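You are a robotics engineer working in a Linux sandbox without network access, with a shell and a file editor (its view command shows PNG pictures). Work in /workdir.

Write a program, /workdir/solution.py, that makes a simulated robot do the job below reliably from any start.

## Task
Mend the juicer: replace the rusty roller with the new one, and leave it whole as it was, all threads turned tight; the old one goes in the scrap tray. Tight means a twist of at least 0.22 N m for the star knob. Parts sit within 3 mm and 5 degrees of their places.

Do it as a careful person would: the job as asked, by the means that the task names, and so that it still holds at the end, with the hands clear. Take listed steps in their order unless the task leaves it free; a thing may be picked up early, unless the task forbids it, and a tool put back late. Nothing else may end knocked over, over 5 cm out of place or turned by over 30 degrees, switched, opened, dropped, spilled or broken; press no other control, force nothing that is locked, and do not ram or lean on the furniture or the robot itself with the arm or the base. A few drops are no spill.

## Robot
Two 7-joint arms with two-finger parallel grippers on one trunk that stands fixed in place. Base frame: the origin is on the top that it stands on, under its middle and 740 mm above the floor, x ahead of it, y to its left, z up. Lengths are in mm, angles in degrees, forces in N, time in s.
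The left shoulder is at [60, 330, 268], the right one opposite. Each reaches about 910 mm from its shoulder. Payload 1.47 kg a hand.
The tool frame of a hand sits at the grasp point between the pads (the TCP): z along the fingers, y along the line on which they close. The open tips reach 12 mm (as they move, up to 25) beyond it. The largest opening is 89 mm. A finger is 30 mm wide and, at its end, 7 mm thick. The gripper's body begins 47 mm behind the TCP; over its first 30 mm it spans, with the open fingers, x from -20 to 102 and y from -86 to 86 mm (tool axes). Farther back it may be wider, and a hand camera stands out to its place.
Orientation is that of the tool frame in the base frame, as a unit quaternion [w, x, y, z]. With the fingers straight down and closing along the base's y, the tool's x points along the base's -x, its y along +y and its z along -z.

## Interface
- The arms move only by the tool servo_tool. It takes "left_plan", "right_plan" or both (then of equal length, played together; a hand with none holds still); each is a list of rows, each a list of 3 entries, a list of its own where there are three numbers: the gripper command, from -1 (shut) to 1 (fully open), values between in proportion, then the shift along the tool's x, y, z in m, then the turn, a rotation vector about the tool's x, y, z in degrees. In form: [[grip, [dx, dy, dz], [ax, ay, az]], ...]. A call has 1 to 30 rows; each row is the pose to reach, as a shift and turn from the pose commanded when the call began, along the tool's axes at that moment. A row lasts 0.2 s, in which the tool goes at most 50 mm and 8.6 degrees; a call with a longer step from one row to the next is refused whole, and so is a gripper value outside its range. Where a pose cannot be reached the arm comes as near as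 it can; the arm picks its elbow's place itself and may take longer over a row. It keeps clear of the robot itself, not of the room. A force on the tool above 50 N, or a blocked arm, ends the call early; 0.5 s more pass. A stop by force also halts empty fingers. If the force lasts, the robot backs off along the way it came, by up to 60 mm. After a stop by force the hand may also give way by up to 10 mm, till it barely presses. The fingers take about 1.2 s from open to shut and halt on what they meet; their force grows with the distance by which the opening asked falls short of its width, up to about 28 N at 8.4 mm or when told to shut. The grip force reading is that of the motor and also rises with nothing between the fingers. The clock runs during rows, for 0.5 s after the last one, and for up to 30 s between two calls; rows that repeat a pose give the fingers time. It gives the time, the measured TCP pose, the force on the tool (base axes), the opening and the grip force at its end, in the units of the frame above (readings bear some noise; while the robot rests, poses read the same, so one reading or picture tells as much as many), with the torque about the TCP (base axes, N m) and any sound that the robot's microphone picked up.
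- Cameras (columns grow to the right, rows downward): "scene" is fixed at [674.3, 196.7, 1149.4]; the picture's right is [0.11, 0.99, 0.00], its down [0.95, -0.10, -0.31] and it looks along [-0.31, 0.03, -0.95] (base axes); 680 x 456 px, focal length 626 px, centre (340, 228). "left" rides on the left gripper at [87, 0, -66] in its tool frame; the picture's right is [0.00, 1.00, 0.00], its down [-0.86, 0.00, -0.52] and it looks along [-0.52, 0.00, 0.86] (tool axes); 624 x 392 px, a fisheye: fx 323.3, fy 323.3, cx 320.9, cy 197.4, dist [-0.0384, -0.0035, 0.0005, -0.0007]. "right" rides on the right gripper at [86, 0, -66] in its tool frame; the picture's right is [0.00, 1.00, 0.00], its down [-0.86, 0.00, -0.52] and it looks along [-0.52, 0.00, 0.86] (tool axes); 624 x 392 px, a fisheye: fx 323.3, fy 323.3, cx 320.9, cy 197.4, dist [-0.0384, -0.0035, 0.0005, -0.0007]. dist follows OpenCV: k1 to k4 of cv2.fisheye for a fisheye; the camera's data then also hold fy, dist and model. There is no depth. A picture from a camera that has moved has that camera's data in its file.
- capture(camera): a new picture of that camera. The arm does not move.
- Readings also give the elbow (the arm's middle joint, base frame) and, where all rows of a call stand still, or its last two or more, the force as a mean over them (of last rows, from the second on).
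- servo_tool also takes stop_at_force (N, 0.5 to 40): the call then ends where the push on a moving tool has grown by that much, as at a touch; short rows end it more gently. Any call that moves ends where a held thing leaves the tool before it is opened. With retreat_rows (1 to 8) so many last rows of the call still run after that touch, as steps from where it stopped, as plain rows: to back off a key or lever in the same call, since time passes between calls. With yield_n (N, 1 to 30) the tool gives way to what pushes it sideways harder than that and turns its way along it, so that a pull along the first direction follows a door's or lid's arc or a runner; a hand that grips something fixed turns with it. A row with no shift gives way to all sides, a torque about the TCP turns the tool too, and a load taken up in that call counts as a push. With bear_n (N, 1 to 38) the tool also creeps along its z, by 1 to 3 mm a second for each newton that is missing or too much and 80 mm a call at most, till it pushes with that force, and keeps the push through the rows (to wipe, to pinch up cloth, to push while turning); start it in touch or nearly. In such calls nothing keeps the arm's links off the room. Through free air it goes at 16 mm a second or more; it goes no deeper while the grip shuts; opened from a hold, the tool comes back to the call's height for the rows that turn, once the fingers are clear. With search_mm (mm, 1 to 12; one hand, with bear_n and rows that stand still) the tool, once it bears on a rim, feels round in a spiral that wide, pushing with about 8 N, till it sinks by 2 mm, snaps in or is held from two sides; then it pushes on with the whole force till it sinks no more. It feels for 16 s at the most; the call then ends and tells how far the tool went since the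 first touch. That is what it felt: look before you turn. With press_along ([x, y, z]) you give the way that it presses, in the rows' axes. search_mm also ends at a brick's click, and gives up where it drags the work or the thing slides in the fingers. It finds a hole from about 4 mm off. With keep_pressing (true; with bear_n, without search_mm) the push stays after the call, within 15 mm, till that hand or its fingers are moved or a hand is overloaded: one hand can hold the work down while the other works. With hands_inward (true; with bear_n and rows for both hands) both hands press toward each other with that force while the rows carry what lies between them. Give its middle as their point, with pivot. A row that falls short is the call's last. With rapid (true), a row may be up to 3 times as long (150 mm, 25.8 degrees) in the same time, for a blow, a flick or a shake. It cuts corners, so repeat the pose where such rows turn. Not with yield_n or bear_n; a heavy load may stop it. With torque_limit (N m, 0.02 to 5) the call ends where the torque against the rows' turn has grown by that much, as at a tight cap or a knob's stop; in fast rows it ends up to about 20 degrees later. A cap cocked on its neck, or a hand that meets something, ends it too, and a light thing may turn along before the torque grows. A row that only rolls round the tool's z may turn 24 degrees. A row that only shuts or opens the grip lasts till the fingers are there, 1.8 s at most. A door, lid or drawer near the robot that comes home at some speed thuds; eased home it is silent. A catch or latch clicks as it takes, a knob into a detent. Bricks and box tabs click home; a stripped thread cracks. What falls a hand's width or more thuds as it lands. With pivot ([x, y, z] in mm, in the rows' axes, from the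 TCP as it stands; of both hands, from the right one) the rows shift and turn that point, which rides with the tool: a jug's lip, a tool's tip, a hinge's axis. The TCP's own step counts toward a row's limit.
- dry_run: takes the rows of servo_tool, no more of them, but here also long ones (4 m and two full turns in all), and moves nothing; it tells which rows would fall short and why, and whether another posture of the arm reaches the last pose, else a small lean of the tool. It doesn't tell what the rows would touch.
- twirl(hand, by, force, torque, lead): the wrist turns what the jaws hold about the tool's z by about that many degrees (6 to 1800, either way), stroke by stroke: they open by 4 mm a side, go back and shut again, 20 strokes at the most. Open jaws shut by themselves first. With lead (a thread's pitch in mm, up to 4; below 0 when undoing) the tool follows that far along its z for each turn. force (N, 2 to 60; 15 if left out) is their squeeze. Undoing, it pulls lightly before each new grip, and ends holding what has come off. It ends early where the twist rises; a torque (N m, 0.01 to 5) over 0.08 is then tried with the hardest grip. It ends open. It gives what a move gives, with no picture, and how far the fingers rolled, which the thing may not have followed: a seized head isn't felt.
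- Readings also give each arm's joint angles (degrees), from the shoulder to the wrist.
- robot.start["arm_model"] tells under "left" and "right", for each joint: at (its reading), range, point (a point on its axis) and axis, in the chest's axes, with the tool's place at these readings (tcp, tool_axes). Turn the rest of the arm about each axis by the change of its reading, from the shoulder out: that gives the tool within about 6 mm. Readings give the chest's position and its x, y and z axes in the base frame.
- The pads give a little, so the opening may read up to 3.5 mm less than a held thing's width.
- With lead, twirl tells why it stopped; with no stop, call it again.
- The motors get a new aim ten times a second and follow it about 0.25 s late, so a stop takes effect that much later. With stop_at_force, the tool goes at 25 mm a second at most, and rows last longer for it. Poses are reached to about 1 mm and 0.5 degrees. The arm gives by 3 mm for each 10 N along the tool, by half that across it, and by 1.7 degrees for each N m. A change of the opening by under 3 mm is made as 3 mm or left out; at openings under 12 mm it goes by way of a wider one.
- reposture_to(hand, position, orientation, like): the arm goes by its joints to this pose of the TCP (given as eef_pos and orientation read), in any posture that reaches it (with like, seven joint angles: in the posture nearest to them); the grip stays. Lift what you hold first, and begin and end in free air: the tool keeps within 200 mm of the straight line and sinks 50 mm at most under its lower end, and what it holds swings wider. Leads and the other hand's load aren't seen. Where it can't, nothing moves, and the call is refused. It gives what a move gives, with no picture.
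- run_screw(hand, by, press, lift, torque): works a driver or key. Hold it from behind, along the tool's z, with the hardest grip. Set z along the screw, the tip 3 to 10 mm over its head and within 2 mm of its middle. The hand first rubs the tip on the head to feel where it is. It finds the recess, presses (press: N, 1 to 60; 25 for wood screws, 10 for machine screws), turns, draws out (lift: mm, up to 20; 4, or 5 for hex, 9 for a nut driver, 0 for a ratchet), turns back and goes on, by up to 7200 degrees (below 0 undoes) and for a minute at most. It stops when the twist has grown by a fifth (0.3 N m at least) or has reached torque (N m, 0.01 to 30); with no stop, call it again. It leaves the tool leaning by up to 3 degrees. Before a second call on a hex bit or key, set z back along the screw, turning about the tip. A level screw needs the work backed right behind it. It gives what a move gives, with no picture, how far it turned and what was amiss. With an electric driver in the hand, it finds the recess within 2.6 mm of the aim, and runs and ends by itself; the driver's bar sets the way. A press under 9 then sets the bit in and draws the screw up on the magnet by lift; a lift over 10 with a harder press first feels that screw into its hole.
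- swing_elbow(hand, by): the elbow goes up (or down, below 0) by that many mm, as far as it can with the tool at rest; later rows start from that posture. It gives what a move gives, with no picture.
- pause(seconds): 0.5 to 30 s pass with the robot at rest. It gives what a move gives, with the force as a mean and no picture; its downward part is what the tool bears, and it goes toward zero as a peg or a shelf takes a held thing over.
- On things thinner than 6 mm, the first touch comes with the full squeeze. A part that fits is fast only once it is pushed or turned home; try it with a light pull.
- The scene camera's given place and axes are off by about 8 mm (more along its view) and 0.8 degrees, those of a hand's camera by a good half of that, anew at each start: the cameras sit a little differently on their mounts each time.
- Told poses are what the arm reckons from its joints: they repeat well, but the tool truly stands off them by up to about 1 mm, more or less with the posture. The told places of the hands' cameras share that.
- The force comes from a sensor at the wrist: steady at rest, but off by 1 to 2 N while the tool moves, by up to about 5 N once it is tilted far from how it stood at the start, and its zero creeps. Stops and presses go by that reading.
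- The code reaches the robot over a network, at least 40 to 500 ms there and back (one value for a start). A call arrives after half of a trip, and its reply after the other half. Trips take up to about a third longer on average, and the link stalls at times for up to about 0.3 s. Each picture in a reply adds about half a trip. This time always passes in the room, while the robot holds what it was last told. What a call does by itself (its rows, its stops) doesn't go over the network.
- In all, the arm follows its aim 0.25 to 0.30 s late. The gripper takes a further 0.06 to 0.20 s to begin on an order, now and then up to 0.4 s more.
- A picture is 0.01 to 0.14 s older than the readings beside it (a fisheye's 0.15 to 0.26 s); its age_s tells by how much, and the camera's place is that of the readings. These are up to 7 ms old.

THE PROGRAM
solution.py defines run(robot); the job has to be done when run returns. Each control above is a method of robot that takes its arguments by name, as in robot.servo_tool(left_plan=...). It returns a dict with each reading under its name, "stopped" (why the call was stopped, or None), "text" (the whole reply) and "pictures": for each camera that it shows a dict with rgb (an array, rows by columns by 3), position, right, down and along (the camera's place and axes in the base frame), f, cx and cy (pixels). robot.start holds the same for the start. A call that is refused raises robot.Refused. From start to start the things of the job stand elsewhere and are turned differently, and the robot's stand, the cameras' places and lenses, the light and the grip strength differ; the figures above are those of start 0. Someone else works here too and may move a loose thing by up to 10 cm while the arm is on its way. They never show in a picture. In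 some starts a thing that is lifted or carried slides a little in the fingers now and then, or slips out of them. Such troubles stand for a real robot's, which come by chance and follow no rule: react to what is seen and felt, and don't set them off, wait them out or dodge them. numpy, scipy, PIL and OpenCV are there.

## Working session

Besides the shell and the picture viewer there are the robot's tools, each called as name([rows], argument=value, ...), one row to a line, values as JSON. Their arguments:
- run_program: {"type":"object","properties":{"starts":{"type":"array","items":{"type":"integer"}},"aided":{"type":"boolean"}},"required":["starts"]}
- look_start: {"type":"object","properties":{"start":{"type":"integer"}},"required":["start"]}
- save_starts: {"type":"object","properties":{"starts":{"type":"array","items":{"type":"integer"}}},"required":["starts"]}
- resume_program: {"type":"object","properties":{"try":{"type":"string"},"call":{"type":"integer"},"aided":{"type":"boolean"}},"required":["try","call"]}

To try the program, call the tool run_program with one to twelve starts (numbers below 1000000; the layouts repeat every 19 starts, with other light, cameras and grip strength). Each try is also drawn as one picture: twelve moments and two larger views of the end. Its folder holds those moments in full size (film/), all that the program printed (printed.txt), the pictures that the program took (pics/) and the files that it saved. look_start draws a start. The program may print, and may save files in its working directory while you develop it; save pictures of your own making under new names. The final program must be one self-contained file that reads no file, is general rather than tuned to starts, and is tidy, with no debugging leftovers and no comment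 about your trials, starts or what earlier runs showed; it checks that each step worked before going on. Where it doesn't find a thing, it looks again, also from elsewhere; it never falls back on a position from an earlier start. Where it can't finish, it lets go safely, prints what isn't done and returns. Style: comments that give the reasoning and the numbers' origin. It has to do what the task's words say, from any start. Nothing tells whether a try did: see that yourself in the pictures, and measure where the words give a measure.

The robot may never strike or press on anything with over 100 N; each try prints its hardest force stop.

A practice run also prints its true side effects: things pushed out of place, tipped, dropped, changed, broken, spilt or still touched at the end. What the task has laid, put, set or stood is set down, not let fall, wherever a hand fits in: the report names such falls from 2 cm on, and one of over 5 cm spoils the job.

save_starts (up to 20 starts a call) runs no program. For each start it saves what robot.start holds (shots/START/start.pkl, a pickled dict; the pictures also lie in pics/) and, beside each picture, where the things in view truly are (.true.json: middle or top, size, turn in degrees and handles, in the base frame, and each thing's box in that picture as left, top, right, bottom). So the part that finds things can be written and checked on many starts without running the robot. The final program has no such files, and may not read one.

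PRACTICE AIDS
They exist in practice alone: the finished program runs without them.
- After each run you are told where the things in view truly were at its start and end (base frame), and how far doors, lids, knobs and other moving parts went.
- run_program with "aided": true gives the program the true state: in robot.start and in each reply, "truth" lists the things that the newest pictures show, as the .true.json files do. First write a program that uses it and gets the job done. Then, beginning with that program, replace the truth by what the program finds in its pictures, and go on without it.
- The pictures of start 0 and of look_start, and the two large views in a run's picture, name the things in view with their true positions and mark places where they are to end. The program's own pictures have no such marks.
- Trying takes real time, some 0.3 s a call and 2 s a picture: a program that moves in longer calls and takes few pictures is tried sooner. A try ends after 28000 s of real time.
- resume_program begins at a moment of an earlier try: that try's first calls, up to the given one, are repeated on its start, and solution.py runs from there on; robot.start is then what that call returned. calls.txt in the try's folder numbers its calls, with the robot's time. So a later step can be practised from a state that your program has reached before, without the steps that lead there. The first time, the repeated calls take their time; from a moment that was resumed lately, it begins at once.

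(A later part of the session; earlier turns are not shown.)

```bash
cd /workdir; cat src/p_parts.py src/r_bench.py
```

```text
# ---------------------------------------------------------------------------
# The parts: how each is found, and how it may be gripped
# ---------------------------------------------------------------------------

class Part:
    """A thing with its pose on the bench or, while it is held, its pose in the tool's frame (grip)."""

    colour, size, height = "", (), 0.0  # the patch that the search looks for
    sure = 0.3  # the share of its edges that a fit must find; a fit to bare bench gets under 0.2
    slack = (15, 10)  # how far a guess may be off, in mm and degrees
    foot, middle = 0.0, 0.0  # heights on its own axis
    handled = False  # what is handled may fall, and come to rest anyhow
    rough = False  # whether it is gripped just anyhow, to get it out of a tight corner

    def __init__(self, name, model):
        self.name, self.model = name, model
        self.home = self.pose = self.grip = self.last_seen = None

    @property
    def standing(self):
        return self.pose is not None and self.pose.R[2, 2] > 0.98

    def near_home(self, height):
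        """Within the task's 3 mm and 5 degrees of its place in the juicer, or up to height mm above that."""
        if self.pose is None or self.home is None:
            return False
        x, y, z = self.pose.p - self.home.p
        return math.hypot(x, y) < 3 and -3 < z < height and self.pose.R[2, 2] > math.cos(math.radians(5))

    @property
    def in_place(self):
        return self.near_home(3)

    def lose(self, where):
        self.pose, self.last_seen = None, where

    def looks(self):
        """The model whose edges are fitted."""
        return self.model

    def guesses(self, find, tumbled):
        """Rough poses, given a function that finds patches; if tumbled, also those after a fall."""
        return find(self.colour, self.size, self.height)

    def fit(self, views, pose, scenery, free=False):
        """Fits its place and its turn on the bench; if free, also its height and its lean."""
        axis, (shift, swivel) = pose.R[:, 2], self.slack
        frame = upright(pose((0, 0, self.middle)), pose.yaw if abs(axis[2]) > 0.98 else bearing(axis))
        slack = (shift, shift, 15 * free, 15 * (free or abs(axis[2]) < 0.05), 15 * free, swivel)
        moved, share = fit(views, placed(self.looks(), frame.inverse() * pose), frame, slack, scenery)
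        pose = moved * frame.inverse() * pose
        if self.handled and self.colour in ("black", "rust") and len(views) > 1:
            # Any dark corner offers edges to a dark thing. Where it truly is, over half of it has its colour.
            share *= ramp(coverage(views, placed(self.looks(), pose), scenery), 0.05, 0.4)
        if free:
            # A thing at rest neither floats nor sinks into another; the balls are good to some mm.
            balls = covering_balls(placed(self.model, pose))
            share *= -18 < clearance(scenery, balls[:, :3], balls[:, 3]).min() < 8
        return pose, share

    def swivel(self, before):
        """How far it has turned on the bench, where that matters to the grip."""
        if abs(self.pose.R[2, 2]) > 0.95:
            return 0.0
        return wrap(2 * (bearing(self.pose.R[:, 2]) - bearing(before.R[:, 2]))) / 2

    def taken(self, grip):
        """Its frame as it is reckoned with in the hand."""
        return grip

    def fills(self, opening):
        """The pads give by up to 3.5 mm."""
        return self.width - 4.5 < opening < self.width + 2


class Tray(Part):
    colour, size, height = "blue", (180, 110), 20.0

    def holds(self, part):
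        if part.pose is None:
            return False
        x, y, z = np.abs(self.pose.local(part.pose.p))
        return x < 70 and y < 40 and z < 32


class Block(Part):
    colour, size, height = "brown", (60, 60), BLOCK_TOP
    sure = 0.4


class Leaflet(Part):
    colour, size, height = "grey", (420, 50), 20.0
    slack = (30, 6)

    def guesses(self, find, tumbled):
        return [frame * upright((0, 0, 0), flip) for frame in super().guesses(find, tumbled)[:2] for flip in (0, 180)]


class Knob(Part):
    colour, size, height = "black", (34,), 22.0
    sure, slack, middle, handled = 0.34, (8, 15), 20.75, True
    width, opening, rise = 34.0, 48.0, 55.0  # rise: how far above its grasp the hand is clear of it
    play = 4.5  # how far off its height may be felt when it is seated
    footprint = [(0, 0, 20)]  # discs (x, y, radius) that cover it on the bench
    leans = (0, 90, -90)  # how it may be set down, the best first
    righting = 3  # so many of its first grasps, when it lies, serve to stand it up

    @property
    def in_place(self):
        """On its stud, screwed down or not."""
        return self.near_home(THREAD + 4)

    def looks(self):
        return STAR

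    def guesses(self, find, tumbled):
        """On its sleeve; or on its head or the head's rim, and then the brass sleeve gives it away."""
        poses = super().guesses(find, tumbled)
        for frame in find("brass", (17,), 21)[:2] if tumbled else []:
            poses.append(pointing(frame.p + 27 * UP, -UP))
            poses += [pointing(frame.p + 17 * UP - 7 * level(angle), level(angle)) for angle in range(0, 360, 45)]
        return poses

    def fit(self, views, pose, scenery, free=False):
        """The star repeats every 60 degrees, and a fit draws it in from 15."""
        fits = [super().fit(views, pose, scenery, free)]
        if fits[0][1] > 0.1:
            for spin in (20, 40):
                fits.append(super().fit(views, fits[0][0] * upright((0, 0, 0), spin), scenery, free))
        return max(fits, key=lambda found: found[1])

    def fills(self, opening):
        """Roughly taken, it may be held by anything from its sleeve to its diagonal."""
        return 13 < opening < 41 if self.rough else super().fills(opening)

    def rough_grasps(self, arm):
        """Any way round, and with ever less of the pads, down to 4 mm from their edges."""
        middle = self.pose((0, 0, 18))
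        middle[2] = lowest(placed(self.model, self.pose)) + 18
        return [stance(middle - hand_pose((0, 0, 0), heading, tilt)((x, 0, z)), heading, tilt)
                for x, z in ((0, 13), (0, 18), (7, 18), (-7, 18), (11, 20), (-11, 20))
                for tilt in (0, -12, 12, -22, 22, -33, 33, 45) for heading in arm.headings(middle, 9)]

    def grasps(self, arm):
        """Always across the head. Near the bench the hand can tilt from -40 to 58 degrees, which
        is enough to give a fallen knob a quarter turn; failing that, it is only moved."""
        head, axis = self.pose((0, 0, self.middle)), self.pose.R[:, 2]
        if self.in_place:
            ways = itertools.product(arm.headings(head), [0])
        elif abs(axis[2]) > 0.95:
            tilts = (0, 20, -20, 35, -35, 50) if self.standing else (54, -37, 0)
            ways = [(heading, tilt) for tilt in tilts for heading in arm.headings(head)]
        else:
            ways = [(bearing(-axis), 54), (bearing(-axis), 50), (bearing(axis), -37)]
            ways += [(bearing(axis) + side, tilt) for tilt in (0, 25, -25, 45, -37) for side in (0, 180)]
        # An upright hand covers the head with its pads, whose tips stay 6 mm above the knob's foot.
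        floor = lowest(placed(self.model, self.pose))
        return [pinch(head, heading, tilt, 17 if tilt else KNOB_GRIP - self.middle, floor) for heading, tilt in ways]


class Plate(Part):
    colour, size, height = "green", (200, 99), 8.0
    sure, handled = 0.45, True
    width, opening, rise, play = 13.0, 36.0, 55.0, 3.0
    footprint = [(x, HANDLE_Y, 58) for x in (-55, 0, 55)]
    leans, righting = (0,), 8

    def looks(self):
        return PLATE + PLATE_MARKS

    def guesses(self, find, tumbled):
        return [frame * upright((0, 0, 0), flip) * Frame((0, -HANDLE_Y, 0))
                for frame in super().guesses(find, tumbled)[:2] for flip in (0, 180)]

    def swivel(self, before):
        return wrap(self.pose.yaw - before.yaw)

    def rough_grasps(self, arm):
        return []

    def grasps(self, arm):
        """The pads cover the handle's bar, and their tips pass 4 mm above the rollers' pins."""
        sides = sorted((0, 180), key=lambda side: abs(wrap(self.home.yaw + side - arm.outward(self.home.p))))
        bar, slope = self.pose((0, HANDLE_Y, 37.5)), math.degrees(math.asin(self.pose.R[2, 0]))
        return [pinch(bar, self.pose.yaw + side, tilt + (-slope if side else slope), 11.5)
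                for tilt in (0, 15, -15, 30) for side in sides]


class Roller(Part):
    """Both of its ends are alike, so its frame's z is kept pointing upward, or toward the wrist."""

    slack, foot, handled, rusty = (10, 12), -62.0, True, False
    play, leans, righting = 8.0, (90, -90), 10
    footprint = [(0, 0, 62)]

    @property
    def width(self):
        return 81.0 if self.rough else 44.0

    @property
    def opening(self):
        """Wide round a roller that a touch would tip off its pin."""
        return 89.0 if self.rough else 55.0 if not self.standing else 57.0 if self.in_place else 72.0

    @property
    def rise(self):
        return 50.0 if self.pose is not None and self.pose.R[2, 2] < 0.5 else 80.0

    @property
    def colour(self):
        return "rust" if self.rusty else "grey"

    @property
    def sure(self):
        """Any step may pass for an edge of polished steel, so more of them are asked for."""
        return 0.3 if self.rusty else 0.5

    def looks(self):
        return roller("rust", "rust") if self.rusty else roller("mirror", "steel")

    def guesses(self, find, tumbled):
        """Standing on a pin, lying, or leaning on something with one end."""
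        poses = [frame.shifted(62 * UP) for frame in find(self.colour, (44,), 101)[:2]]
        for frame in find(self.colour, (78, 44), 32)[:2]:
            poses.append(pointing(frame.p + 22 * UP, frame.R[:, 0]))
            poses += [pointing(frame.p + 40 * UP, side * frame.R[:, 0] + 0.7 * UP) for side in (-1, 1) if tumbled]
        return poses

    def fit(self, views, pose, scenery, free=False):
        pose, share = super().fit(views, pose, scenery, free or 0.3 < pose.R[2, 2] < 0.9 and len(views) > 1)
        return (pose if pose.R[2, 2] >= 0 else pose * HALF_TURN), share

    def taken(self, grip):
        """Gripped across the body, it turns till it lies flat against the pads."""
        grip = grip if grip.R[2, 2] < 0 else grip * HALF_TURN
        skew = 0.0 if self.rough else math.degrees(math.asin(grip.R[1, 2]))
        return Frame(grip.p, turn(unit(np.cross((0, 1, 0), grip.R[:, 2])), skew) @ grip.R)

    def rough_grasps(self, arm):
        """One that has rolled up against something leaves room for the fingers only at its end faces.

        The tips stay 2 mm off the pins even after the 4 mm that they advance as they shut.
        """
        axis = self.pose.R[:, 2]
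        return [pinch(self.pose.p, bearing(axis) + side, tilt, 12 + 4 + 6 + 2)
                for tilt in (0, 15, -15, 30, -30, 45) for side in (90, -90) if axis[2] < 0.15]

    def grasps(self, arm):
        """Across the body. A standing roller is held high, so that it hangs; a lying one at its middle,
        and the new one so that a quarter turn of the hand will stand it up."""
        middle, axis = self.pose.p, self.pose.R[:, 2]
        if self.in_place:
            ways = itertools.product((0, -10, 10, -20, 20), self.ring_headings(arm))
        else:
            ways = itertools.product((0, -12, 12, -24, 24, -36, 36), arm.headings(middle))
        if self.standing:
            # Held off the pads' middle, it leaves the fingers more room on one side.
            return [pinch(middle + 21 * UP + aside * level(heading), heading, tilt, 12)
                    for tilt, heading in ways for aside in ((-4, 4) if tilt else (0,))]
        # In a tight place it is taken a little askew, off its middle, and with less of the pads.
        tilts, floor = (52, 58, 45, 35, -37, -25, 25, -12, 12, 0), lowest(placed(self.model, self.pose))
        return [pinch(middle + along * axis, bearing(axis) + side + skew, tilt, 17 if skew else 12, floor)
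                for skew in (0, 7, -7, 18, -18) for along in ((20, 0, -15) if axis[2] > 0.3 else (0, 18, -18))
                for tilt in (tilts[::-1] if self.rusty else tilts) for side in (0, 180)]

    def ring_headings(self, arm):
        """Between its two neighbours the fingers fit only when they close along the ring of rollers."""
        return sorted((self.home.yaw, self.home.yaw + 180), key=lambda h: abs(wrap(h - arm.outward(self.home.p))))


# ---------------------------------------------------------------------------
# The bench: what stands where
# ---------------------------------------------------------------------------

class Bench:
    """Finds the things, keeps track of them, and takes the pictures for it."""

    def __init__(self, robot):
        self.robot, self.arms = robot, [Arm(robot, hand) for hand in ("left", "right")]
        self.arm, self.idle = self.arms
        self.main = None  # the arm that does the job; the other one only helps it out
        self.juicer, self.held, self.views = None, None, []
        self.felt = []  # what was touched where bare bench was expected
        self.knobs = [Knob("star knob", KNOB) for _ in STUDS]
        self.plate = Plate("cheek plate", PLATE)
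        self.rollers = [Roller("roller", roller()) for _ in BUSHES]
        self.old, self.new = None, Roller("new roller", roller())
        self.tray, self.leaflet = Tray("scrap tray", TRAY), Leaflet("leaflet", LEAFLET)
        self.block = Block("block", BLOCK)

    def solids(self, *without, seen=False):
        """All that is known to stand there; if seen, as a camera sees it."""
        return self.scenery(*without, seen=seen) + self.idle.solids() + (self.arm.column() if seen else [])

    def scenery(self, *without, seen=False):
        """The same without the arms."""
        if self.juicer is None:
            # Till the juicer is found, nothing on the bench is taken to be over 270 mm high.
            return MAST + [box((0, 1000), (-1000, 1000), (0, 270), "unsure")]
        solids = MAST + self.felt + placed(ROOM + ([] if self.juicer in without else BED + FITTINGS), self.juicer)
        for part in [*self.knobs, self.plate, *self.rollers, self.new, self.tray, self.leaflet, self.block]:
            if part.pose is not None and part not in without:
                solids += placed(part.looks() if seen and part is self.plate else part.model, part.pose)
        return solids

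    def things(self, *without):
        """All that stands there but the bench itself."""
        return [solid for solid in self.solids(*without) if solid.paint != "wood"]

    def look(self):
        arm = self.arm
        picture = self.robot.capture(camera=arm.hand)["pictures"][arm.hand]
        load = [Solid(solid.frame, solid.half + 2, solid.is_round, "hand") for solid in arm.load]
        return View(picture, arm.mount, placed(finger_solids(arm.opening) + load, arm.pose))

    def look_down_on(self, point, heights, turns, count):
        """Up to count views of a point, from these heights and turns off the wrist's mid-range."""
        arm, views, used = self.arm, [], set()
        outward = arm.outward(point)
        # An upright hand can't come nearer than 200 mm to its shoulder's axis.
        reach = np.linalg.norm((point - arm.foot)[:2])
        for back, height, by in itertools.product((0, 70, 140), heights, turns):
            over = arm.foot + max(reach - back, 215) * level(outward) + height * UP
            goal = stance(over + 25 * level(outward + by), outward + by)
            if len(views) < (min(count, 2) if back else count) and by not in used and arm.travel(goal, self.solids()):
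                used.add(by)
                views.append(self.look())
        return views

    def area(self, point=None, within=170):
        """The bench, or the part of it round a point."""
        if point is None:
            return self.juicer, (-560, 560), BENCH[1]
        return Frame(point * (1, 1, 0)), (-within, within), (-within, within)

    def locate(self, part, views, area=None):
        """Fits the part where it was last seen, and wherever else these views suggest.

        It takes several views to tell how a fallen thing lies, and on what.
        """
        scenery, tumbled = self.solids(part, seen=True), part.handled and len(views) > 1
        area = area or self.area(part.pose and part.pose.p)

        def guesses(floors):
            return part.guesses(lambda *patch: search(views, *patch, area, scenery, floors=floors), tumbled)

        poses = [pose for pose in (part.pose, part.home if tumbled else None) if pose]
        fits = [part.fit(views, pose, scenery) for pose in poses + ([] if part.in_place else guesses([0.0]))]
        fits.sort(key=lambda found: -found[1])
        if tumbled:
            # A free fit always finds a few more edges, so it has to be clearly better.
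            poses = [pose for pose, _ in fits[:3]] + ([] if part.in_place else guesses(FLOORS))
            fits += [(pose, 0.85 * share) for pose, share in (part.fit(views, pose, scenery, True) for pose in poses)]
        pose, share = max(fits, key=lambda found: found[1], default=(None, 0))
        dbg("locate", part.name, len(views), len(fits), sorted([round(float(f[1]), 2) for f in fits])[::-1][:5], pose and (self.juicer.local(pose.p), self.juicer.R.T @ pose.R[:, 2], round(wrap(pose.yaw - self.juicer.yaw), 1)), part.pose and pose and np.linalg.norm(part.pose.p - pose.p).round(1), dbg_err(self, part, pose))
        if share >= part.sure:
            part.pose = pose
        return share >= part.sure

    def inspect(self, part):
        """A closer look from up to three sides."""
        heights = [part.pose.p[2] + by for by in (160, 220, 290)]
        views = self.look_down_on(part.pose.p, heights, (-70, 0, 70, -120, 120), 3)
        return len(views) > 1 and self.locate(part, views)

    def seek(self, part):
        """Looks for a part from ever new places, those nearest to where it was last seen first."""
        last = self.juicer.p if part.last_seen is None else part.last_seen
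        spots = [self.juicer((x, y, 0)) for x in range(-450, 451, 180) for y in (-200, 0, 200, 400)]
        spots = [last] + sorted(spots, key=lambda spot: np.linalg.norm((spot - last)[:2]))
        views = []
        for spot in spots:
            part.pose = None
            fresh = self.look_down_on(spot, (300, 350), (-50, 50, 0), 2 if spot is last else 1)
            views = (views + fresh)[-3:]
            if fresh and self.locate(part, views, self.area()) and (not part.handled or self.inspect(part)):
                return
        part.pose = None
        raise Trouble(f"the {part.name} was not found")

    def spot_juicer(self, views):
        """The juicer's place to a few cm, by its green plate; its handle and label tell the front."""
        model = BED + FITTINGS + placed(PLATE + PLATE_MARKS, Frame(PLATE_SEAT * UP))
        model += [solid for x, y in STUDS for solid in placed(KNOB, Frame((x, y, KNOB_SEAT)))]
        model += [solid for x, y in BUSHES for solid in placed(roller(), Frame((x, y, ROLLER_SEAT)))]
        bench = [box((-2000, 2000), (-2000, 2000), (-40, 0), "wood")]
        patches = search(views, "green", (200, 99), KNOB_SEAT, (Frame(), (0, 900), (-800, 800)), bench)
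        # Where an arm hides some of the plate, its patch is a poor guess; a fit draws it in from 20 mm and 10 degrees.
        nudges = [(0, 0, 0)] + [(x, y, by) for by in (0, -18, 18) for x, y in ((-35, 0), (35, 0), (0, -25), (0, 25))]
        best, shares = [], [0.0]
        for (x, y, by), patch in itertools.product(nudges, patches):
            for flip in (0, 180):
                guess = patch * upright((x, y, 0), by + flip) * Frame((0, -HANDLE_Y, 0))
                fits = [fit([view], model, guess, (30, 30, 0, 0, 0, 10), bench, (16, 12, 8, 5, 3, 2)) for view in views]
                if sum(share for _, share in fits) > sum(shares):
                    best, shares = fits, [share for _, share in fits]
            if np.mean(shares) > 0.55:
                break
        if max(shares) < 0.5:
            return None
        # The hands' cameras are told more truly than the scene's, which comes first.
        return best[np.argmax([0.6 * shares[0], *shares[1:]])][0]

    def find_juicer(self):
        pictures = self.robot.start["pictures"]
        views = [View(pictures["scene"])]
        views += [View(pictures[arm.hand], None, placed(finger_solids(arm.opening), arm.pose)) for arm in self.arms]
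        lookouts = itertools.product((15, 75, -45), (self.arms, self.arms[::-1]))
        while (pose := self.spot_juicer(views)) is None:
            angle, (self.arm, self.idle) = next(lookouts, (None, self.arms))
            if angle is None:
                raise Trouble("the juicer was not found")
            # Till the walls are known, the hands keep low and to the space in front of the robot's middle.
            inward = -np.sign(self.arm.foot[1])
            goal = stance(self.arm.foot + 270 * level(inward * 45) + 330 * UP, inward * angle)
            if self.arm.travel(goal, self.solids()):
                views = [View(self.robot.capture(camera="scene")["pictures"]["scene"]), self.look()]
        self.arm, self.idle = sorted(self.arms, key=lambda arm: np.linalg.norm(arm.foot - pose.p))
        self.main = self.arm
        self.settle(pose)
        # The walls' places hang on this pose, so it is bettered before the other arm is moved near them.
        self.arm.unwind(self.solids())
        self.settle(self.spot_juicer(views[:1] + self.look_down_on(pose.p, (330, 380), (45, -45, 0), 2)) or pose)

    def settle(self, pose):
        """Sets the juicer's pose, and with it those of the parts in it."""
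        self.juicer = pose
        homes = [upright((x, y, KNOB_SEAT)) for x, y in STUDS] + [Frame(PLATE_SEAT * UP)]
        middle = np.mean(BUSHES, 0)
        homes += [upright((x, y, ROLLER_SEAT), bearing((x, y) - middle)) for x, y in BUSHES]
        for part, home in zip([*self.knobs, self.plate, *self.rollers], homes):
            part.home = part.pose = pose * home

    def change_arms(self):
        self.arm, self.idle = self.idle, self.arm

    def hand_over(self, point):
        """Folds the arm away from a point, and goes on with the other one."""
        arm, inward = self.arm, -np.sign(self.arm.foot[1])
        if arm is self.main or np.linalg.norm((arm.pose.p - point)[:2]) < 580:
            # The main arm has room along the bench's front; the other may have a wall on its outer side.
            angles = range(-90, 1, 15) if arm is self.main else range(-15, 61, 15)
            spots = [stance(arm.foot + reach * level(inward * angle) + 330 * UP, inward * (angle - 30))
                     for reach in (200, 240, 280, 330, 400) for angle in angles]
            spots.sort(key=lambda spot: -np.linalg.norm(spot[:2] - point[:2]))
            obstacles, arm.jaws = self.solids(), 0.0
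            arm.unwind(obstacles)
            for spot in spots:
                if arm.gaps([spot], obstacles)[0] > 45 and arm.travel(spot, obstacles):
                    break
        self.change_arms()

    def calibrate(self, views, model, pose, slack, scenery):
        """Fits a thing's pose together with the camera's seat on its mount."""
        found = fit(views, model, pose, slack, scenery, (24, 16, 12, 8, 5, 3, 2, 2), calibrate=True)
        if found[1] > 0.4:
            self.arm.mount = views[0].told.inverse() * views[0].camera
        return found

    def survey(self):
        """Views from all round fix the juicer, the camera's seat on its mount and all else."""
        self.find_juicer()
        self.change_arms()
        self.hand_over(self.juicer.p)
        arm, juicer = self.arm, self.juicer
        outward = arm.outward(juicer.p)
        # 300 mm up, the fingers clear the leaflet, whose place isn't known yet.
        goals = [stance(juicer.p + 50 * level(outward + by) + 300 * UP, outward + by) for by in (-110, -35, 35, 110)]
        goals = goals[::-1] if wrap(arm.at[3] - outward) > 0 else goals
        goals += [stance(juicer.p + 30 * level(juicer.yaw + side) + 230 * UP, juicer.yaw + side) for side in (0, 180)]
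        goals += [stance(point, arm.outward(point)) for point in juicer([(-200, 0, 300), (200, 0, 300)])]
        self.views = [self.look() for goal in goals if arm.travel(goal, self.solids())]
        inside = [*self.knobs, self.plate, *self.rollers]
        model = BED + FITTINGS + [solid for part in inside for solid in placed(
            part.looks() if part is self.plate else part.model, juicer.inverse() * part.pose)]
        pose, share = self.calibrate(self.views, model, juicer, (20, 20, 0, 0, 0, 3),
                                     self.solids(juicer, *inside, seen=True))
        if len(self.views) < 4 or share < 0.4:
            raise Trouble("the juicer could not be measured")
        self.settle(pose)
        dbg("juicer", pose.p, pose.yaw, share, len(self.views), arm.mount.p, turn_vector(arm.mount.R), "coarse off", pose.local(juicer.p))
        self.old = max(self.rollers, key=self.rustiness)
        self.old.name, self.old.rusty = "rusty roller", True
        dbg("rust", [round(self.rustiness(r), 2) for r in self.rollers])
        for part in (self.leaflet, self.tray, self.new, self.block):
            if not self.locate(part, self.views, self.area()):
                self.seek(part)

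    def rustiness(self, part):
        """How red the roller's upper pin is, where the survey's views show it."""
        point, reds = part.pose((0, 0, 60)), []
        for view in self.views:
            pixel = view.project(point)[None]
            if view.holds(pixel)[0] and view.cast(pixel, self.solids())[1][0] > np.linalg.norm(point - view.camera.p) - 9:
                reds.append(sample(view.tones, pixel[None])[0, 0, 0])
        return float(np.median(reds)) if reds else 0.0

    def bare(self, points, views):
        """For each point on the bench, whether the views show plain wood there."""
        scenery, wood, other = self.solids(seen=True), 0, 0
        for view in views:
            pixels = view.project(points)
            shown = view.holds(pixels) & (view.cast(pixels, scenery)[0] == "wood")
            shades = sample(view.balanced, pixels[None])[0]
            strange = sum(likeness(shades, colour) for colour in ("grey", "green", "blue", "brown")) > 0.5
            wood, other = wood + (shown & ~strange), other + (shown & strange)
        return wood > other
```

```bash
cd /workdir; cat src/f_vision.py; cat build.py; cat dev/ed.py; cat dev/w.sh; cat dev/rec.py
```

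```text
# ---------------------------------------------------------------------------
# Seeing: a coarse search by colour, then a fit of the model's edges
# ---------------------------------------------------------------------------

# Typical colours, read from pictures. Only their differences across an edge
# are used, in logarithms, where brightness and colour cast cancel.
PAINTS = {"wood": (175, 142, 105), "green": (64, 104, 76), "black": (48, 46, 48),
          "brass": (150, 120, 40), "paper": (190, 185, 168), "brown": (115, 78, 62),
          "blue": (35, 72, 115), "steel": (150, 148, 145), "mirror": (125, 106, 81),
          "rust": (98, 58, 45), "hole": (30, 22, 16)}


def tones(rgb):
    """Two measures of hue, and brightness, which shadows and glare make less telling."""
    r, g, b = np.moveaxis(np.log(np.asarray(rgb, np.float32) + 12), -1, 0)
    return np.stack([r - g, b - g, 0.12 * (r + g + b)], -1)


def sample(image, pixels):
    grid = np.asarray(pixels, np.float32)
    return cv2.remap(image, grid[..., 0], grid[..., 1], cv2.INTER_LINEAR)


class View:
    """A picture, its camera, and the fingers that stand in it."""

    def __init__(self, picture, mount=None, fingers=()):
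        self.rgb = picture["rgb"].astype(np.float32)
        self.tones = tones(cv2.GaussianBlur(self.rgb, (0, 0), 0.7))
        self.grain = np.median(np.linalg.norm(self.tones[:, 2:] - self.tones[:, :-2], axis=-1))
        axes = np.column_stack([picture["right"], picture["down"], picture["along"]])
        self.told = Frame(picture["position"], Rotation.from_matrix(axes).as_matrix())
        self.camera = self.told * (mount or Frame())
        self.focal = np.array([picture["f"], picture.get("fy") or picture["f"]], float)
        self.centre = np.array([picture["cx"], picture["cy"]], float)
        self.size = np.array(self.rgb.shape[1::-1])
        self.fingers = list(fingers)
        # The lens as a table from the angle off its axis to the distance from the centre.
        self.angles = np.linspace(0, 1.45, 600)
        if picture.get("model") == "fisheye":
            self.radii = self.angles * np.polyval([*picture["dist"][::-1], 1], self.angles ** 2)
        else:
            self.radii = np.tan(self.angles)

    def balanced(self):
        """The tones without this camera's brightness and cast, which the bench's wood gives away."""
        red, blue, light = np.moveaxis(self.tones, -1, 0)
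        wooden = (red > 0.08) & (blue < -0.15) & (light > 1.5)
        if wooden.sum() < 2000:
            return self.tones
        return self.tones - np.median(self.tones[wooden], 0) + tones(PAINTS["wood"])

    def project(self, points, camera=None):
        q = (camera or self.camera).local(points)
        off = np.hypot(q[..., 0], q[..., 1]) + 1e-9
        radius = np.interp(np.arctan2(off, q[..., 2]), self.angles, self.radii)
        return self.centre + self.focal * q[..., :2] * (radius / off)[..., None]

    def rays(self, pixels):
        xy = (pixels - self.centre) / self.focal
        radius = np.linalg.norm(xy, axis=-1, keepdims=True) + 1e-9
        angle = np.interp(radius, self.radii, self.angles)
        return np.concatenate([xy / radius * np.sin(angle), np.cos(angle)], -1) @ self.camera.R.T

    def holds(self, pixels, border=3):
        """Inside the picture, and inside the fisheye's black corners."""
        inside = ((pixels > border) & (pixels < self.size - 1 - border)).all(-1)
        return inside & (np.linalg.norm((pixels - self.centre) / self.focal, axis=-1) < 0.97)

    def cast(self, pixels, solids):
        """For each pixel, the paint of the nearest solid and its distance."""
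        rays, solids = self.rays(pixels), list(solids) + self.fingers
        depths = np.array([np.full(len(rays), 1e5)] + [solid.depth(self.camera.p, rays) for solid in solids])
        return np.array(["none"] + [solid.paint for solid in solids])[depths.argmin(0)], depths.min(0)


def edges(solid, eye, spacing):
    """Points on a solid's edges and outline as seen from the eye, with their directions."""
    lines, (a, b, c) = [], solid.half
    points, ways = [], []
    if solid.is_round:
        angles = np.linspace(0, 2 * np.pi, max(12, int(2 * np.pi * a / spacing)), endpoint=False)
        ring = np.column_stack([np.cos(angles), np.sin(angles), 0 * angles])
        for z in (c, -c) if c > 0.5 else (c,):
            points.append(a * ring + z * UP)
            ways.append(np.cross(UP, ring))
        x, y, _ = solid.frame.local(eye)
        if math.hypot(x, y) > a:
            spread = math.degrees(math.acos(a / math.hypot(x, y)))
            lines = [(a * level(bearing((x, y)) + side * spread), 2) for side in (-1, 1)]
    else:
        for axis, signs in itertools.product(range(3), itertools.product((-1, 1), repeat=2)):
            middle = np.insert(signs, axis, 0) * solid.half
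            if c > 0.5 or middle[2] > 0:
                lines.append((middle, axis))
    for middle, axis in lines:
        count = int(2 * solid.half[axis] / spacing)
        along = (np.arange(count) + 0.5) / max(count, 1) * 2 - 1
        points.append(middle + np.outer(along * solid.half[axis], np.eye(3)[axis]))
        ways.append(np.tile(np.eye(3)[axis], (count, 1)))
    return solid.frame(np.vstack(points)), np.vstack(ways) @ solid.frame.R.T


def expected_edges(view, solids, scenery):
    """The edge points that should show: places, pixels, normals and the step in tone."""
    eye = view.camera.p
    apart = np.linalg.norm(solids[0].frame.p - eye) / view.focal[0]
    found = [edges(solid, eye, apart * max(3.5, solid.half.max() / 18)) for solid in solids]
    points, ways = (np.vstack(part) for part in zip(*found))
    pixels = view.project(points)
    normals = (view.project(points + 0.2 * ways) - pixels)[:, ::-1] * (1, -1)
    normals /= np.linalg.norm(normals, axis=1, keepdims=True) + 1e-12
    inside = view.holds(pixels)
    points, pixels, normals = points[inside], pixels[inside], normals[inside]
    paints, depths = view.cast(np.vstack([pixels - 1.3 * normals, pixels + 1.3 * normals]), solids + scenery)
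    paints, depths = paints.reshape(2, -1), depths.reshape(2, -1)
    # One side of a true edge lies at the point's own distance; at a grazing outline, nearly.
    keep = (np.abs(depths - np.linalg.norm(points - eye, axis=1)) < 3 + 9 * apart).any(0)
    keep &= np.isin(paints, list(PAINTS)).all(0) & (paints[0] != paints[1])
    colours = np.array([[PAINTS[paint] for paint in side[keep]] for side in paints], float).reshape(2, -1, 3)
    # Polished steel may look lighter or darker than what is beside it, so no step is foretold there.
    matt = ~np.isin(paints[:, keep], ("steel", "mirror")).any(0)
    return points[keep], pixels[keep], normals[keep], np.diff(tones(colours), axis=0)[0] * matt[:, None]


def seek_edges(view, pixels, normals, steps, reach):
    """How far along its normal each edge really lies, and whether it was found."""
    offsets = np.arange(-reach - 2.5, reach + 2.51, 0.5)
    lines = pixels[:, None] + offsets[:, None] * normals[:, None]
    size, profile = np.linalg.norm(steps, axis=1, keepdims=True), sample(view.tones, lines)
    change = profile[:, 7:-3] - profile[:, 3:-7]
    least = np.where(size > 0, np.clip(0.2 * size, 0.035, 0.08), max(0.028, 2.6 * view.grain))
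    # Where no step is foretold, the nearest clear one is taken; highlights would be the strongest.
    strength = np.linalg.norm(change, axis=-1)
    clear = np.minimum(strength, 2 * least) * (strength == cv2.dilate(strength, np.ones((1, 3))))
    rise = np.where(size > 0, np.einsum("nkc,nc->nk", change, steps / (size + 1e-9)), clear)
    best = (rise * (1 - 0.5 * (offsets[5:-5] / reach) ** 2)).argmax(1)
    rows = np.arange(len(best))
    found = rise[rows, best] > least[:, 0]
    # Logarithms shift a blurred edge toward its dark side, so it is centred on plain colours.
    colours = sample(view.rgb, lines)[rows[:, None], best[:, None] + np.arange(11)]
    change = np.einsum("nkc,nc->nk", np.diff(colours, axis=1), colours[:, 8] - colours[:, 2])
    weights = np.maximum(change, 0) ** 2 + 1e-6
    return offsets[best + 5] + weights @ np.linspace(-2.25, 2.25, 10) / weights.sum(1), found


def fit(views, model, pose, slack, scenery, reaches=(12, 8, 5, 3, 2), calibrate=False):
    """Moves the model till its edges lie on those in the views.

    slack tells how far the pose may be off, along and about its own axes. With
    calibrate, the camera's seat on its mount is fitted too. Gives the pose and
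    the share of the expected edges that are there.
    """
    # A hand camera sits about 5 mm and half a degree off its told place.
    slack = np.concatenate([slack, np.repeat((5.0, 0.5), 3) * calibrate])
    free, total, share = np.flatnonzero(slack), np.zeros(12), 0.0
    for reach in reaches:
        matches, expected = [], 0
        for view in views:
            points, pixels, normals, steps = expected_edges(view, placed(model, pose), scenery)
            if len(points):
                shifts, found = seek_edges(view, pixels, normals, steps, reach)
                goals = pixels + shifts[:, None] * normals
                matches.append((view, pose.local(points[found]), goals[found], normals[found]))
                expected += len(points)
        if sum(len(match[1]) for match in matches) < 15:
            return pose, 0.0

        def misses(change):
            thing = pose.nudged(change[:6])
            return np.concatenate([((view.project(thing(points), view.camera.nudged(change[6:])) - goals)
                                    * normals).sum(1) for view, points, goals, normals in matches])

        errors, change = misses(np.zeros(12)), np.zeros(12)
        slopes = np.column_stack([(misses(0.05 * np.eye(12)[i]) - errors) / 0.05 for i in free])
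        # Neighbouring points err alike, hence the heavy weight of the slack.
        stiffness = 4 / slack[free] ** 2
        for scale in np.geomspace(reach, max(0.2 * reach, 0.6), 6):
            weights = 1 / (1 + ((errors + slopes @ change[free]) / scale) ** 2) ** 2
            change[free] = -np.linalg.solve(slopes.T @ (slopes * weights[:, None]) + np.diag(stiffness),
                                            slopes.T @ (weights * errors) + stiffness * total[free])
        share = (np.abs(misses(change)) < 1.2).sum() / expected
        pose, total = pose.nudged(change[:6]), total + change
        for view in views:
            view.camera = view.camera.nudged(change[6:])
    return pose, share


def ramp(values, low, high):
    return np.clip((values - low) / (high - low), 0, 1)


def likeness(shades, colour):
    """How much these tones have this colour, from 0 to 1."""
    red, blue, light = np.moveaxis(shades, -1, 0)
    dark = tones(PAINTS["wood"])[2] - light
    if colour == "green":
        return ramp(-red, 0.1, 0.25) * ramp(-blue, 0.05, 0.15)
    if colour == "blue":
        return ramp(blue - red, 0.15, 0.3) * ramp(blue, 0.05, 0.15)
    if colour == "black":
        return ramp(dark, 0.1, 0.2) * ramp(np.hypot(red, blue), 0.2, 0.12)
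    if colour == "brass":
        return ramp(-blue, 0.42, 0.6)
    if colour == "brown":
        # It is but a little pinker than the wood, whose shadows are greyer instead.
        return ramp(red + blue + 0.6 * dark, -0.02, 0.04) * ramp(red, 0.05, 0.11)
    if colour == "rust":
        return ramp(red, 0.24, 0.32) * ramp(dark, 0.03, 0.1)
    return ramp(red - blue, 0.33, 0.2) * ramp(red, -0.25, -0.1)


def coverage(views, solids, scenery):
    """For each of a thing's paints, how much has that colour where it should show; the least of these."""
    inside = np.array(list(itertools.product((-0.55, 0.0, 0.55), repeat=3)))
    points = np.vstack([solid.frame(inside * solid.half) for solid in solids])
    own = np.repeat([solid.paint for solid in solids], len(inside))
    likes = {solid.paint: [] for solid in solids}
    for view in views:
        pixels = view.project(points)
        paints, depths = view.cast(pixels, solids)
        shown = view.holds(pixels) & (paints == own) & (view.cast(pixels, scenery)[1] > depths)
        shades = sample(view.balanced, pixels[None])[0]
        for paint, values in likes.items():
            values += list(likeness(shades[shown & (own == paint)], paint))
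    return min((np.mean(values) for values in likes.values() if len(values) > 8 * len(views)), default=0.0)


def evidence(view, colour, scenery):
    """How like the colour each pixel is, and for every third one how far ahead that tells anything.

    A pixel tells nothing about what is behind a known thing, nor where that thing has the colour itself.
    """
    coarse = np.stack(np.meshgrid(*(np.arange(0.0, n + 2, 3) for n in view.size)), -1)
    paints, depths = view.cast(coarse.reshape(-1, 2), scenery)
    plain = [paint for paint, rgb in PAINTS.items() if likeness(tones(rgb), colour) < 0.2]
    depths = (depths * np.isin(paints, plain)).reshape(coarse.shape[:2]).astype(np.float32)
    return likeness(view.balanced, colour).astype(np.float32), cv2.erode(depths, np.ones((3, 3)))


def search(views, colour, size, height, area, scenery, count=3, floors=(0.0,)):
    """The likeliest upright frames, on one of the floors, under a patch of this colour, size and height.

    area is a frame and the spans of x and y in it.
    """
    frame, xs, ys = area
    cell = max(3.0, min(size) / 16)
    grid = frame(np.stack(np.meshgrid(np.arange(*xs, cell), np.arange(*ys, cell), 0.0), -1)[:, :, 0])
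    span = np.arange(-int(max(size) * 0.75 / cell) - 4, int(max(size) * 0.75 / cell) + 5) * cell
    offsets = np.stack(np.meshgrid(span, span, 0.0), -1)[:, :, 0]
    yaws = np.arange(0, 180, 1200 / max(size)) if len(size) == 2 else [0.0]
    maps = [evidence(view, colour, scenery) for view in views]
    scores = np.zeros((len(floors), len(yaws)) + grid.shape[:2], np.float32)
    for floor, layer in zip(floors, scores):
        places = grid + (floor + height) * UP
        total, weight = np.zeros((2,) + grid.shape[:2], np.float32)
        for view, (like, depths) in zip(views, maps):
            pixels, apart = view.project(places), np.linalg.norm(view.camera.p - places, axis=-1)
            # Steep views tell the most.
            worth = ((view.camera.p[2] - floor - height) / apart) ** 2
            worth *= view.holds(pixels) & (sample(depths, pixels / 3) > apart - 15)
            total += worth * sample(like, pixels)
            weight += worth
        # What no view shows doesn't count for the patch, and counts half against its rim.
        within, around = total / (weight + 0.03), (total + 0.015) / (weight + 0.03)
        for yaw, score in zip(yaws, layer):
            patch = Solid(upright((0, 0, 0), yaw), (size[0] / 2, size[-1] / 2, 1e3), len(size) == 1, colour)
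            outside = patch.distance(offsets)
            inner, rim = outside < 0, (outside > cell) & (outside < 4 * cell)
            score += cv2.filter2D(within, -1, inner / inner.sum()) - 0.7 * cv2.filter2D(around, -1, rim / rim.sum())
    frames = []
    while len(frames) < count and scores.max() > 0.12:
        floor, yaw, *peak = np.unravel_index(scores.argmax(), scores.shape)
        place = grid[tuple(peak)]
        frames.append(upright(place + floors[floor] * UP, frame.yaw + yaws[yaw]))
        scores[:, :, np.linalg.norm(grid - place, axis=-1) < 0.6 * min(size)] = 0
    return frames
import sys,glob,re
src=''.join(open(p).read() for p in sorted(glob.glob('/workdir/src/*.py')))
if 'final' in sys.argv:
    src=''.join(l for l in src.splitlines(True) if not l.lstrip().startswith('dbg(') and '# DEV' not in l)
else:
    src+=''.join(open(p).read() for p in ['/workdir/dev/rec.py']+sys.argv[1:])
open('/workdir/solution.py','w').write(src)
def sub(p,a,b,n=1):
    p='/workdir/'+p; s=open(p).read(); assert s.count(a)>=1,(p,a); open(p,'w').write(s.replace(a,b) if n==0 else s.replace(a,b,n))
def span(p,a,b,new):
    """replace from a (inclusive) to b (exclusive)"""
    p='/workdir/'+p; s=open(p).read(); i=s.index(a); j=s.index(b,i+1) if b else len(s); open(p,'w').write(s[:i]+new+s[j:])
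K,M,P,R,T,F,B,G='src/k_kin.py','src/m_arm.py','src/p_parts.py','src/r_bench.py','src/t_job.py','src/f_vision.py','src/b_things.py','src/a_geometry.py'
#!/bin/bash
cd /workdir; (timeout 560 python3 dev/world.py 0 1 2 3 4 5 6 7 8 9 "$@" > tmp/o1.txt 2>&1 &  timeout 560 python3 dev/world.py 10 11 12 13 14 15 16 17 18 "$@" > tmp/o2.txt 2>&1; wait); cat tmp/o1.txt tmp/o2.txt | cut -c1-260


# ---- development recorder (not part of the final program) ----
import pickle as _pickle, time as _time, traceback as _tb
np.set_printoptions(precision=2, suppress=True, linewidth=170)
_LOG=open('trace.txt','w')
def dbg(*a): print(*a,file=_LOG,flush=True)
class Recorder:
    def __init__(s, robot):
        s._r=robot; s.start=robot.start; s.Refused=robot.Refused; s.n=0; s.f=open('log.pkl','wb'); s.truth=robot.start.get('truth')
        s.tag=''; s.t=0; s._dump('start',{},robot.start)
    def _dump(s,name,k,rep):
        rep=dict(rep); 
        if rep.get('pictures'):
            rep['pictures']={c:{**{a:b for a,b in p.items() if a!='rgb'},'png':cv2.imencode('.png',p['rgb'])[1].tobytes()} for c,p in rep['pictures'].items()}
        _pickle.dump((name,k,rep,getattr(s,'tag','')),s.f); s.f.flush()
    def __getattr__(s,name):
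        fn=getattr(s._r,name)
        def call(**k):
            s.n+=1
            rep=fn(**k)
            if rep.get('truth'): s.truth=rep['truth']
            s._dump(name,k,rep)
            st=[f.name for f in _tb.extract_stack()[:-1] if f.name not in('call','play','order','insist','<lambda>','run','<module>','_run','main','_run_code','_run_module_as_main')][-4:]
            h='left' if 'left_plan' in k or k.get('hand')=='left' else 'right'
            if h+'_eef_pos' in rep and name!='dry_run':
                s.t=rep['t']
                w,x,y,z=rep[h+'_orientation']; P=Frame(rep[h+'_eef_pos'],Rotation.from_quat([x,y,z,w]).as_matrix())
                o={a:b for a,b in k.items() if not a.endswith('_plan') and a!='hand'}
                dbg(f"  #{s.n} {'' if name=='servo_tool' else name} t={rep['t']:.1f} {'/'.join(st)} {h[0]} n={len(k.get(h+'_plan',[]))} {o or ''} p={P.p} h={heading_of(P):.1f} ti={tilt_of(P):.1f} F={np.array(rep.get(h+'_mean force',rep[h+'_ft_force']))} T={np.array(rep[h+'_wrist_torque'])} op={rep[h+'_opening']} gf={rep[h+'_grasp_force']} q={np.round(rep[h+'_joint angles']).astype(int)}"+(f" STOP {rep['stopped'][:45]}" if rep['stopped'] else '')+(' SHORT' if 'out of reach' in rep['text'] else '')+''.join(' SOUND '+l for l in rep['text'].split('\n') if 'sound' in l.lower() or 'heard' in l.lower()))
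            elif name=='dry_run':
                if 'fall short' in rep['text']: dbg(f"  #{s.n} dry {rep['text'][:260]!r}")
            else: dbg(f"  #{s.n} {name} {k} {'/'.join(st)}")
            return rep
        return call
def _mid(part): return {'star knob':(0,0,14),'cheek plate':(0,6.5,22)}.get(part.name,(0,0,0))
def _near(job,p): return min([t for t in job.robot.truth if 'centre' in t],key=lambda t:np.linalg.norm(t['centre']-p))
def dbg_held(job):
    if not job.robot.start.get('truth'): return
    arm,part=job.arm,job.held; mid=_mid(part); t=_near(job,arm.pose(part.grip(mid)))
    dbg('   held err',arm.pose.local(t['centre'])-part.grip(mid),'tilt',t['tilt'],'slant',round(slant(part.grip),1))
def dbg_err(job,part,pose):
    if not job.robot.start.get('truth') or pose is None or not part.handled: return ''
    p=pose(_mid(part)); t=_near(job,p); return f"err {(p-t['centre']).round(1)} {t['name'][:6]} tilt {t['tilt']}"
```

```bash
cd /workdir; grep -n "TROUBLE" runs/032_start*/trace.txt | cut -c1-200; grep -n "tray touch\|swung" runs/032_start300/trace.txt; grep -n "tray touch" runs/03[02]_start*/trace.txt | cut -c1-120
```

```text
runs/032_start300/trace.txt:245:TROUBLE the tray's floor was not felt ['scrap', 'lay_in_tray']
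runs/032_start300/trace.txt:266:TROUBLE the tray's floor was not felt ['scrap', 'lay_in_tray']
runs/032_start304/trace.txt:199:TROUBLE the thing slipped out of the fingers ['lift_plate', 'take', 'pick_up', 'lift', 'feel', 'play', 'call']
runs/032_start305/trace.txt:164:TROUBLE the thing slipped out of the fingers ['<lambda>', 'take_off', 'gather', 'stand_up', 'park', 'go_above', 'travel', 'move', 'play', 'call']
runs/032_start305/trace.txt:431:TROUBLE the cheek plate did not go into its place ['refit_plate', 'insert']
runs/032_start305/trace.txt:592:TROUBLE a star knob did not stay on its stud ['<lambda>', 'screw_on']
runs/032_start315/trace.txt:313:TROUBLE the cheek plate can't be brought to its place ['refit_plate']
runs/032_start317/trace.txt:443:TROUBLE the star knob did not go into its place ['<lambda>', 'screw_on', 'put_on', 'insert']
244:tray touch -inf [45.02 30.  ] 17
265:tray touch -inf [45.16 30.  ] 17
320:tray touch -2.380199152250242 [45.18 30.  ] 21
322:swung [-2.3 -1.2  9.3] [ 0.55 -0.87  4.78]
runs/030_start21/trace.txt:226:tray touch -1.0393625415144214 [-135.11   30.  ] 20
runs/030_start226/trace.txt:220:tray touch -0.555401162950119 [43.85 30.  ] 21
runs/030_start24/trace.txt:235:tray touch 0.1155579427557143 [-45.15  18.  ] 25
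runs/030_start242/trace.txt:231:tray touch 0.10442696453668532 [-45.01  18.  ] 24
runs/030_start26/trace.txt:238:tray touch -4.347824672958737 [-134.96   30.  ] 17
runs/030_start272/trace.txt:232:tray touch 0.5541508007222973 [-44.93  18.  ] 25
runs/030_start28/trace.txt:234:tray touch 0.30076150518600286 [-44.95  18.  ] 25
runs/030_start31/trace.txt:226:tray touch -1.0062742202388364 [-136.38   30.  ] 20
runs/030_start36/trace.txt:213:tray touch -0.654790679937733 [43.63 30.  ] 21
runs/030_start43/trace.txt:239:tray touch 0.4215411876617452 [-44.97  18.  ] 25
runs/030_start63/trace.txt:235:tray touch -0.12678290957674676 [-44.9  18. ] 24
runs/032_start300/trace.txt:244:tray touch -inf [45.02 30.  ] 17
runs/032_start300/trace.txt:265:tray touch -inf [45.16 30.  ] 17
runs/032_start300/trace.txt:320:tray touch -2.380199152250242 [45.18 30.  ] 21
runs/032_start301/trace.txt:227:tray touch -2.219008927786291 [-134.93   30.  ] 17
runs/032_start303/trace.txt:236:tray touch -3.8830460591324822 [44.96 30.  ] 17
runs/032_start304/trace.txt:272:tray touch 2.366765121424848 [44.99 18.  ] 25
runs/032_start305/trace.txt:319:tray touch -4.346967843428544 [-134.87   30.  ] 17
runs/032_start306/trace.txt:226:tray touch 3.8910153448064335 [-134.89   30.  ] 21
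runs/032_start307/trace.txt:235:tray touch -0.14184133534109833 [45.26 30.  ] 21
runs/032_start308/trace.txt:236:tray touch 0.2784373112849323 [-44.98  18.  ] 24
runs/032_start312/trace.txt:247:tray touch 0.20013135695988638 [-44.92  18.  ] 24
runs/032_start314/trace.txt:240:tray touch -0.7427362363086019 [-45.86  18.  ] 25
runs/032_start315/trace.txt:238:tray touch 0.49279740056145727 [-45.03  18.  ] 25
runs/032_start317/trace.txt:222:tray touch -0.5854200664504248 [-135.02   30.  ] 20
```

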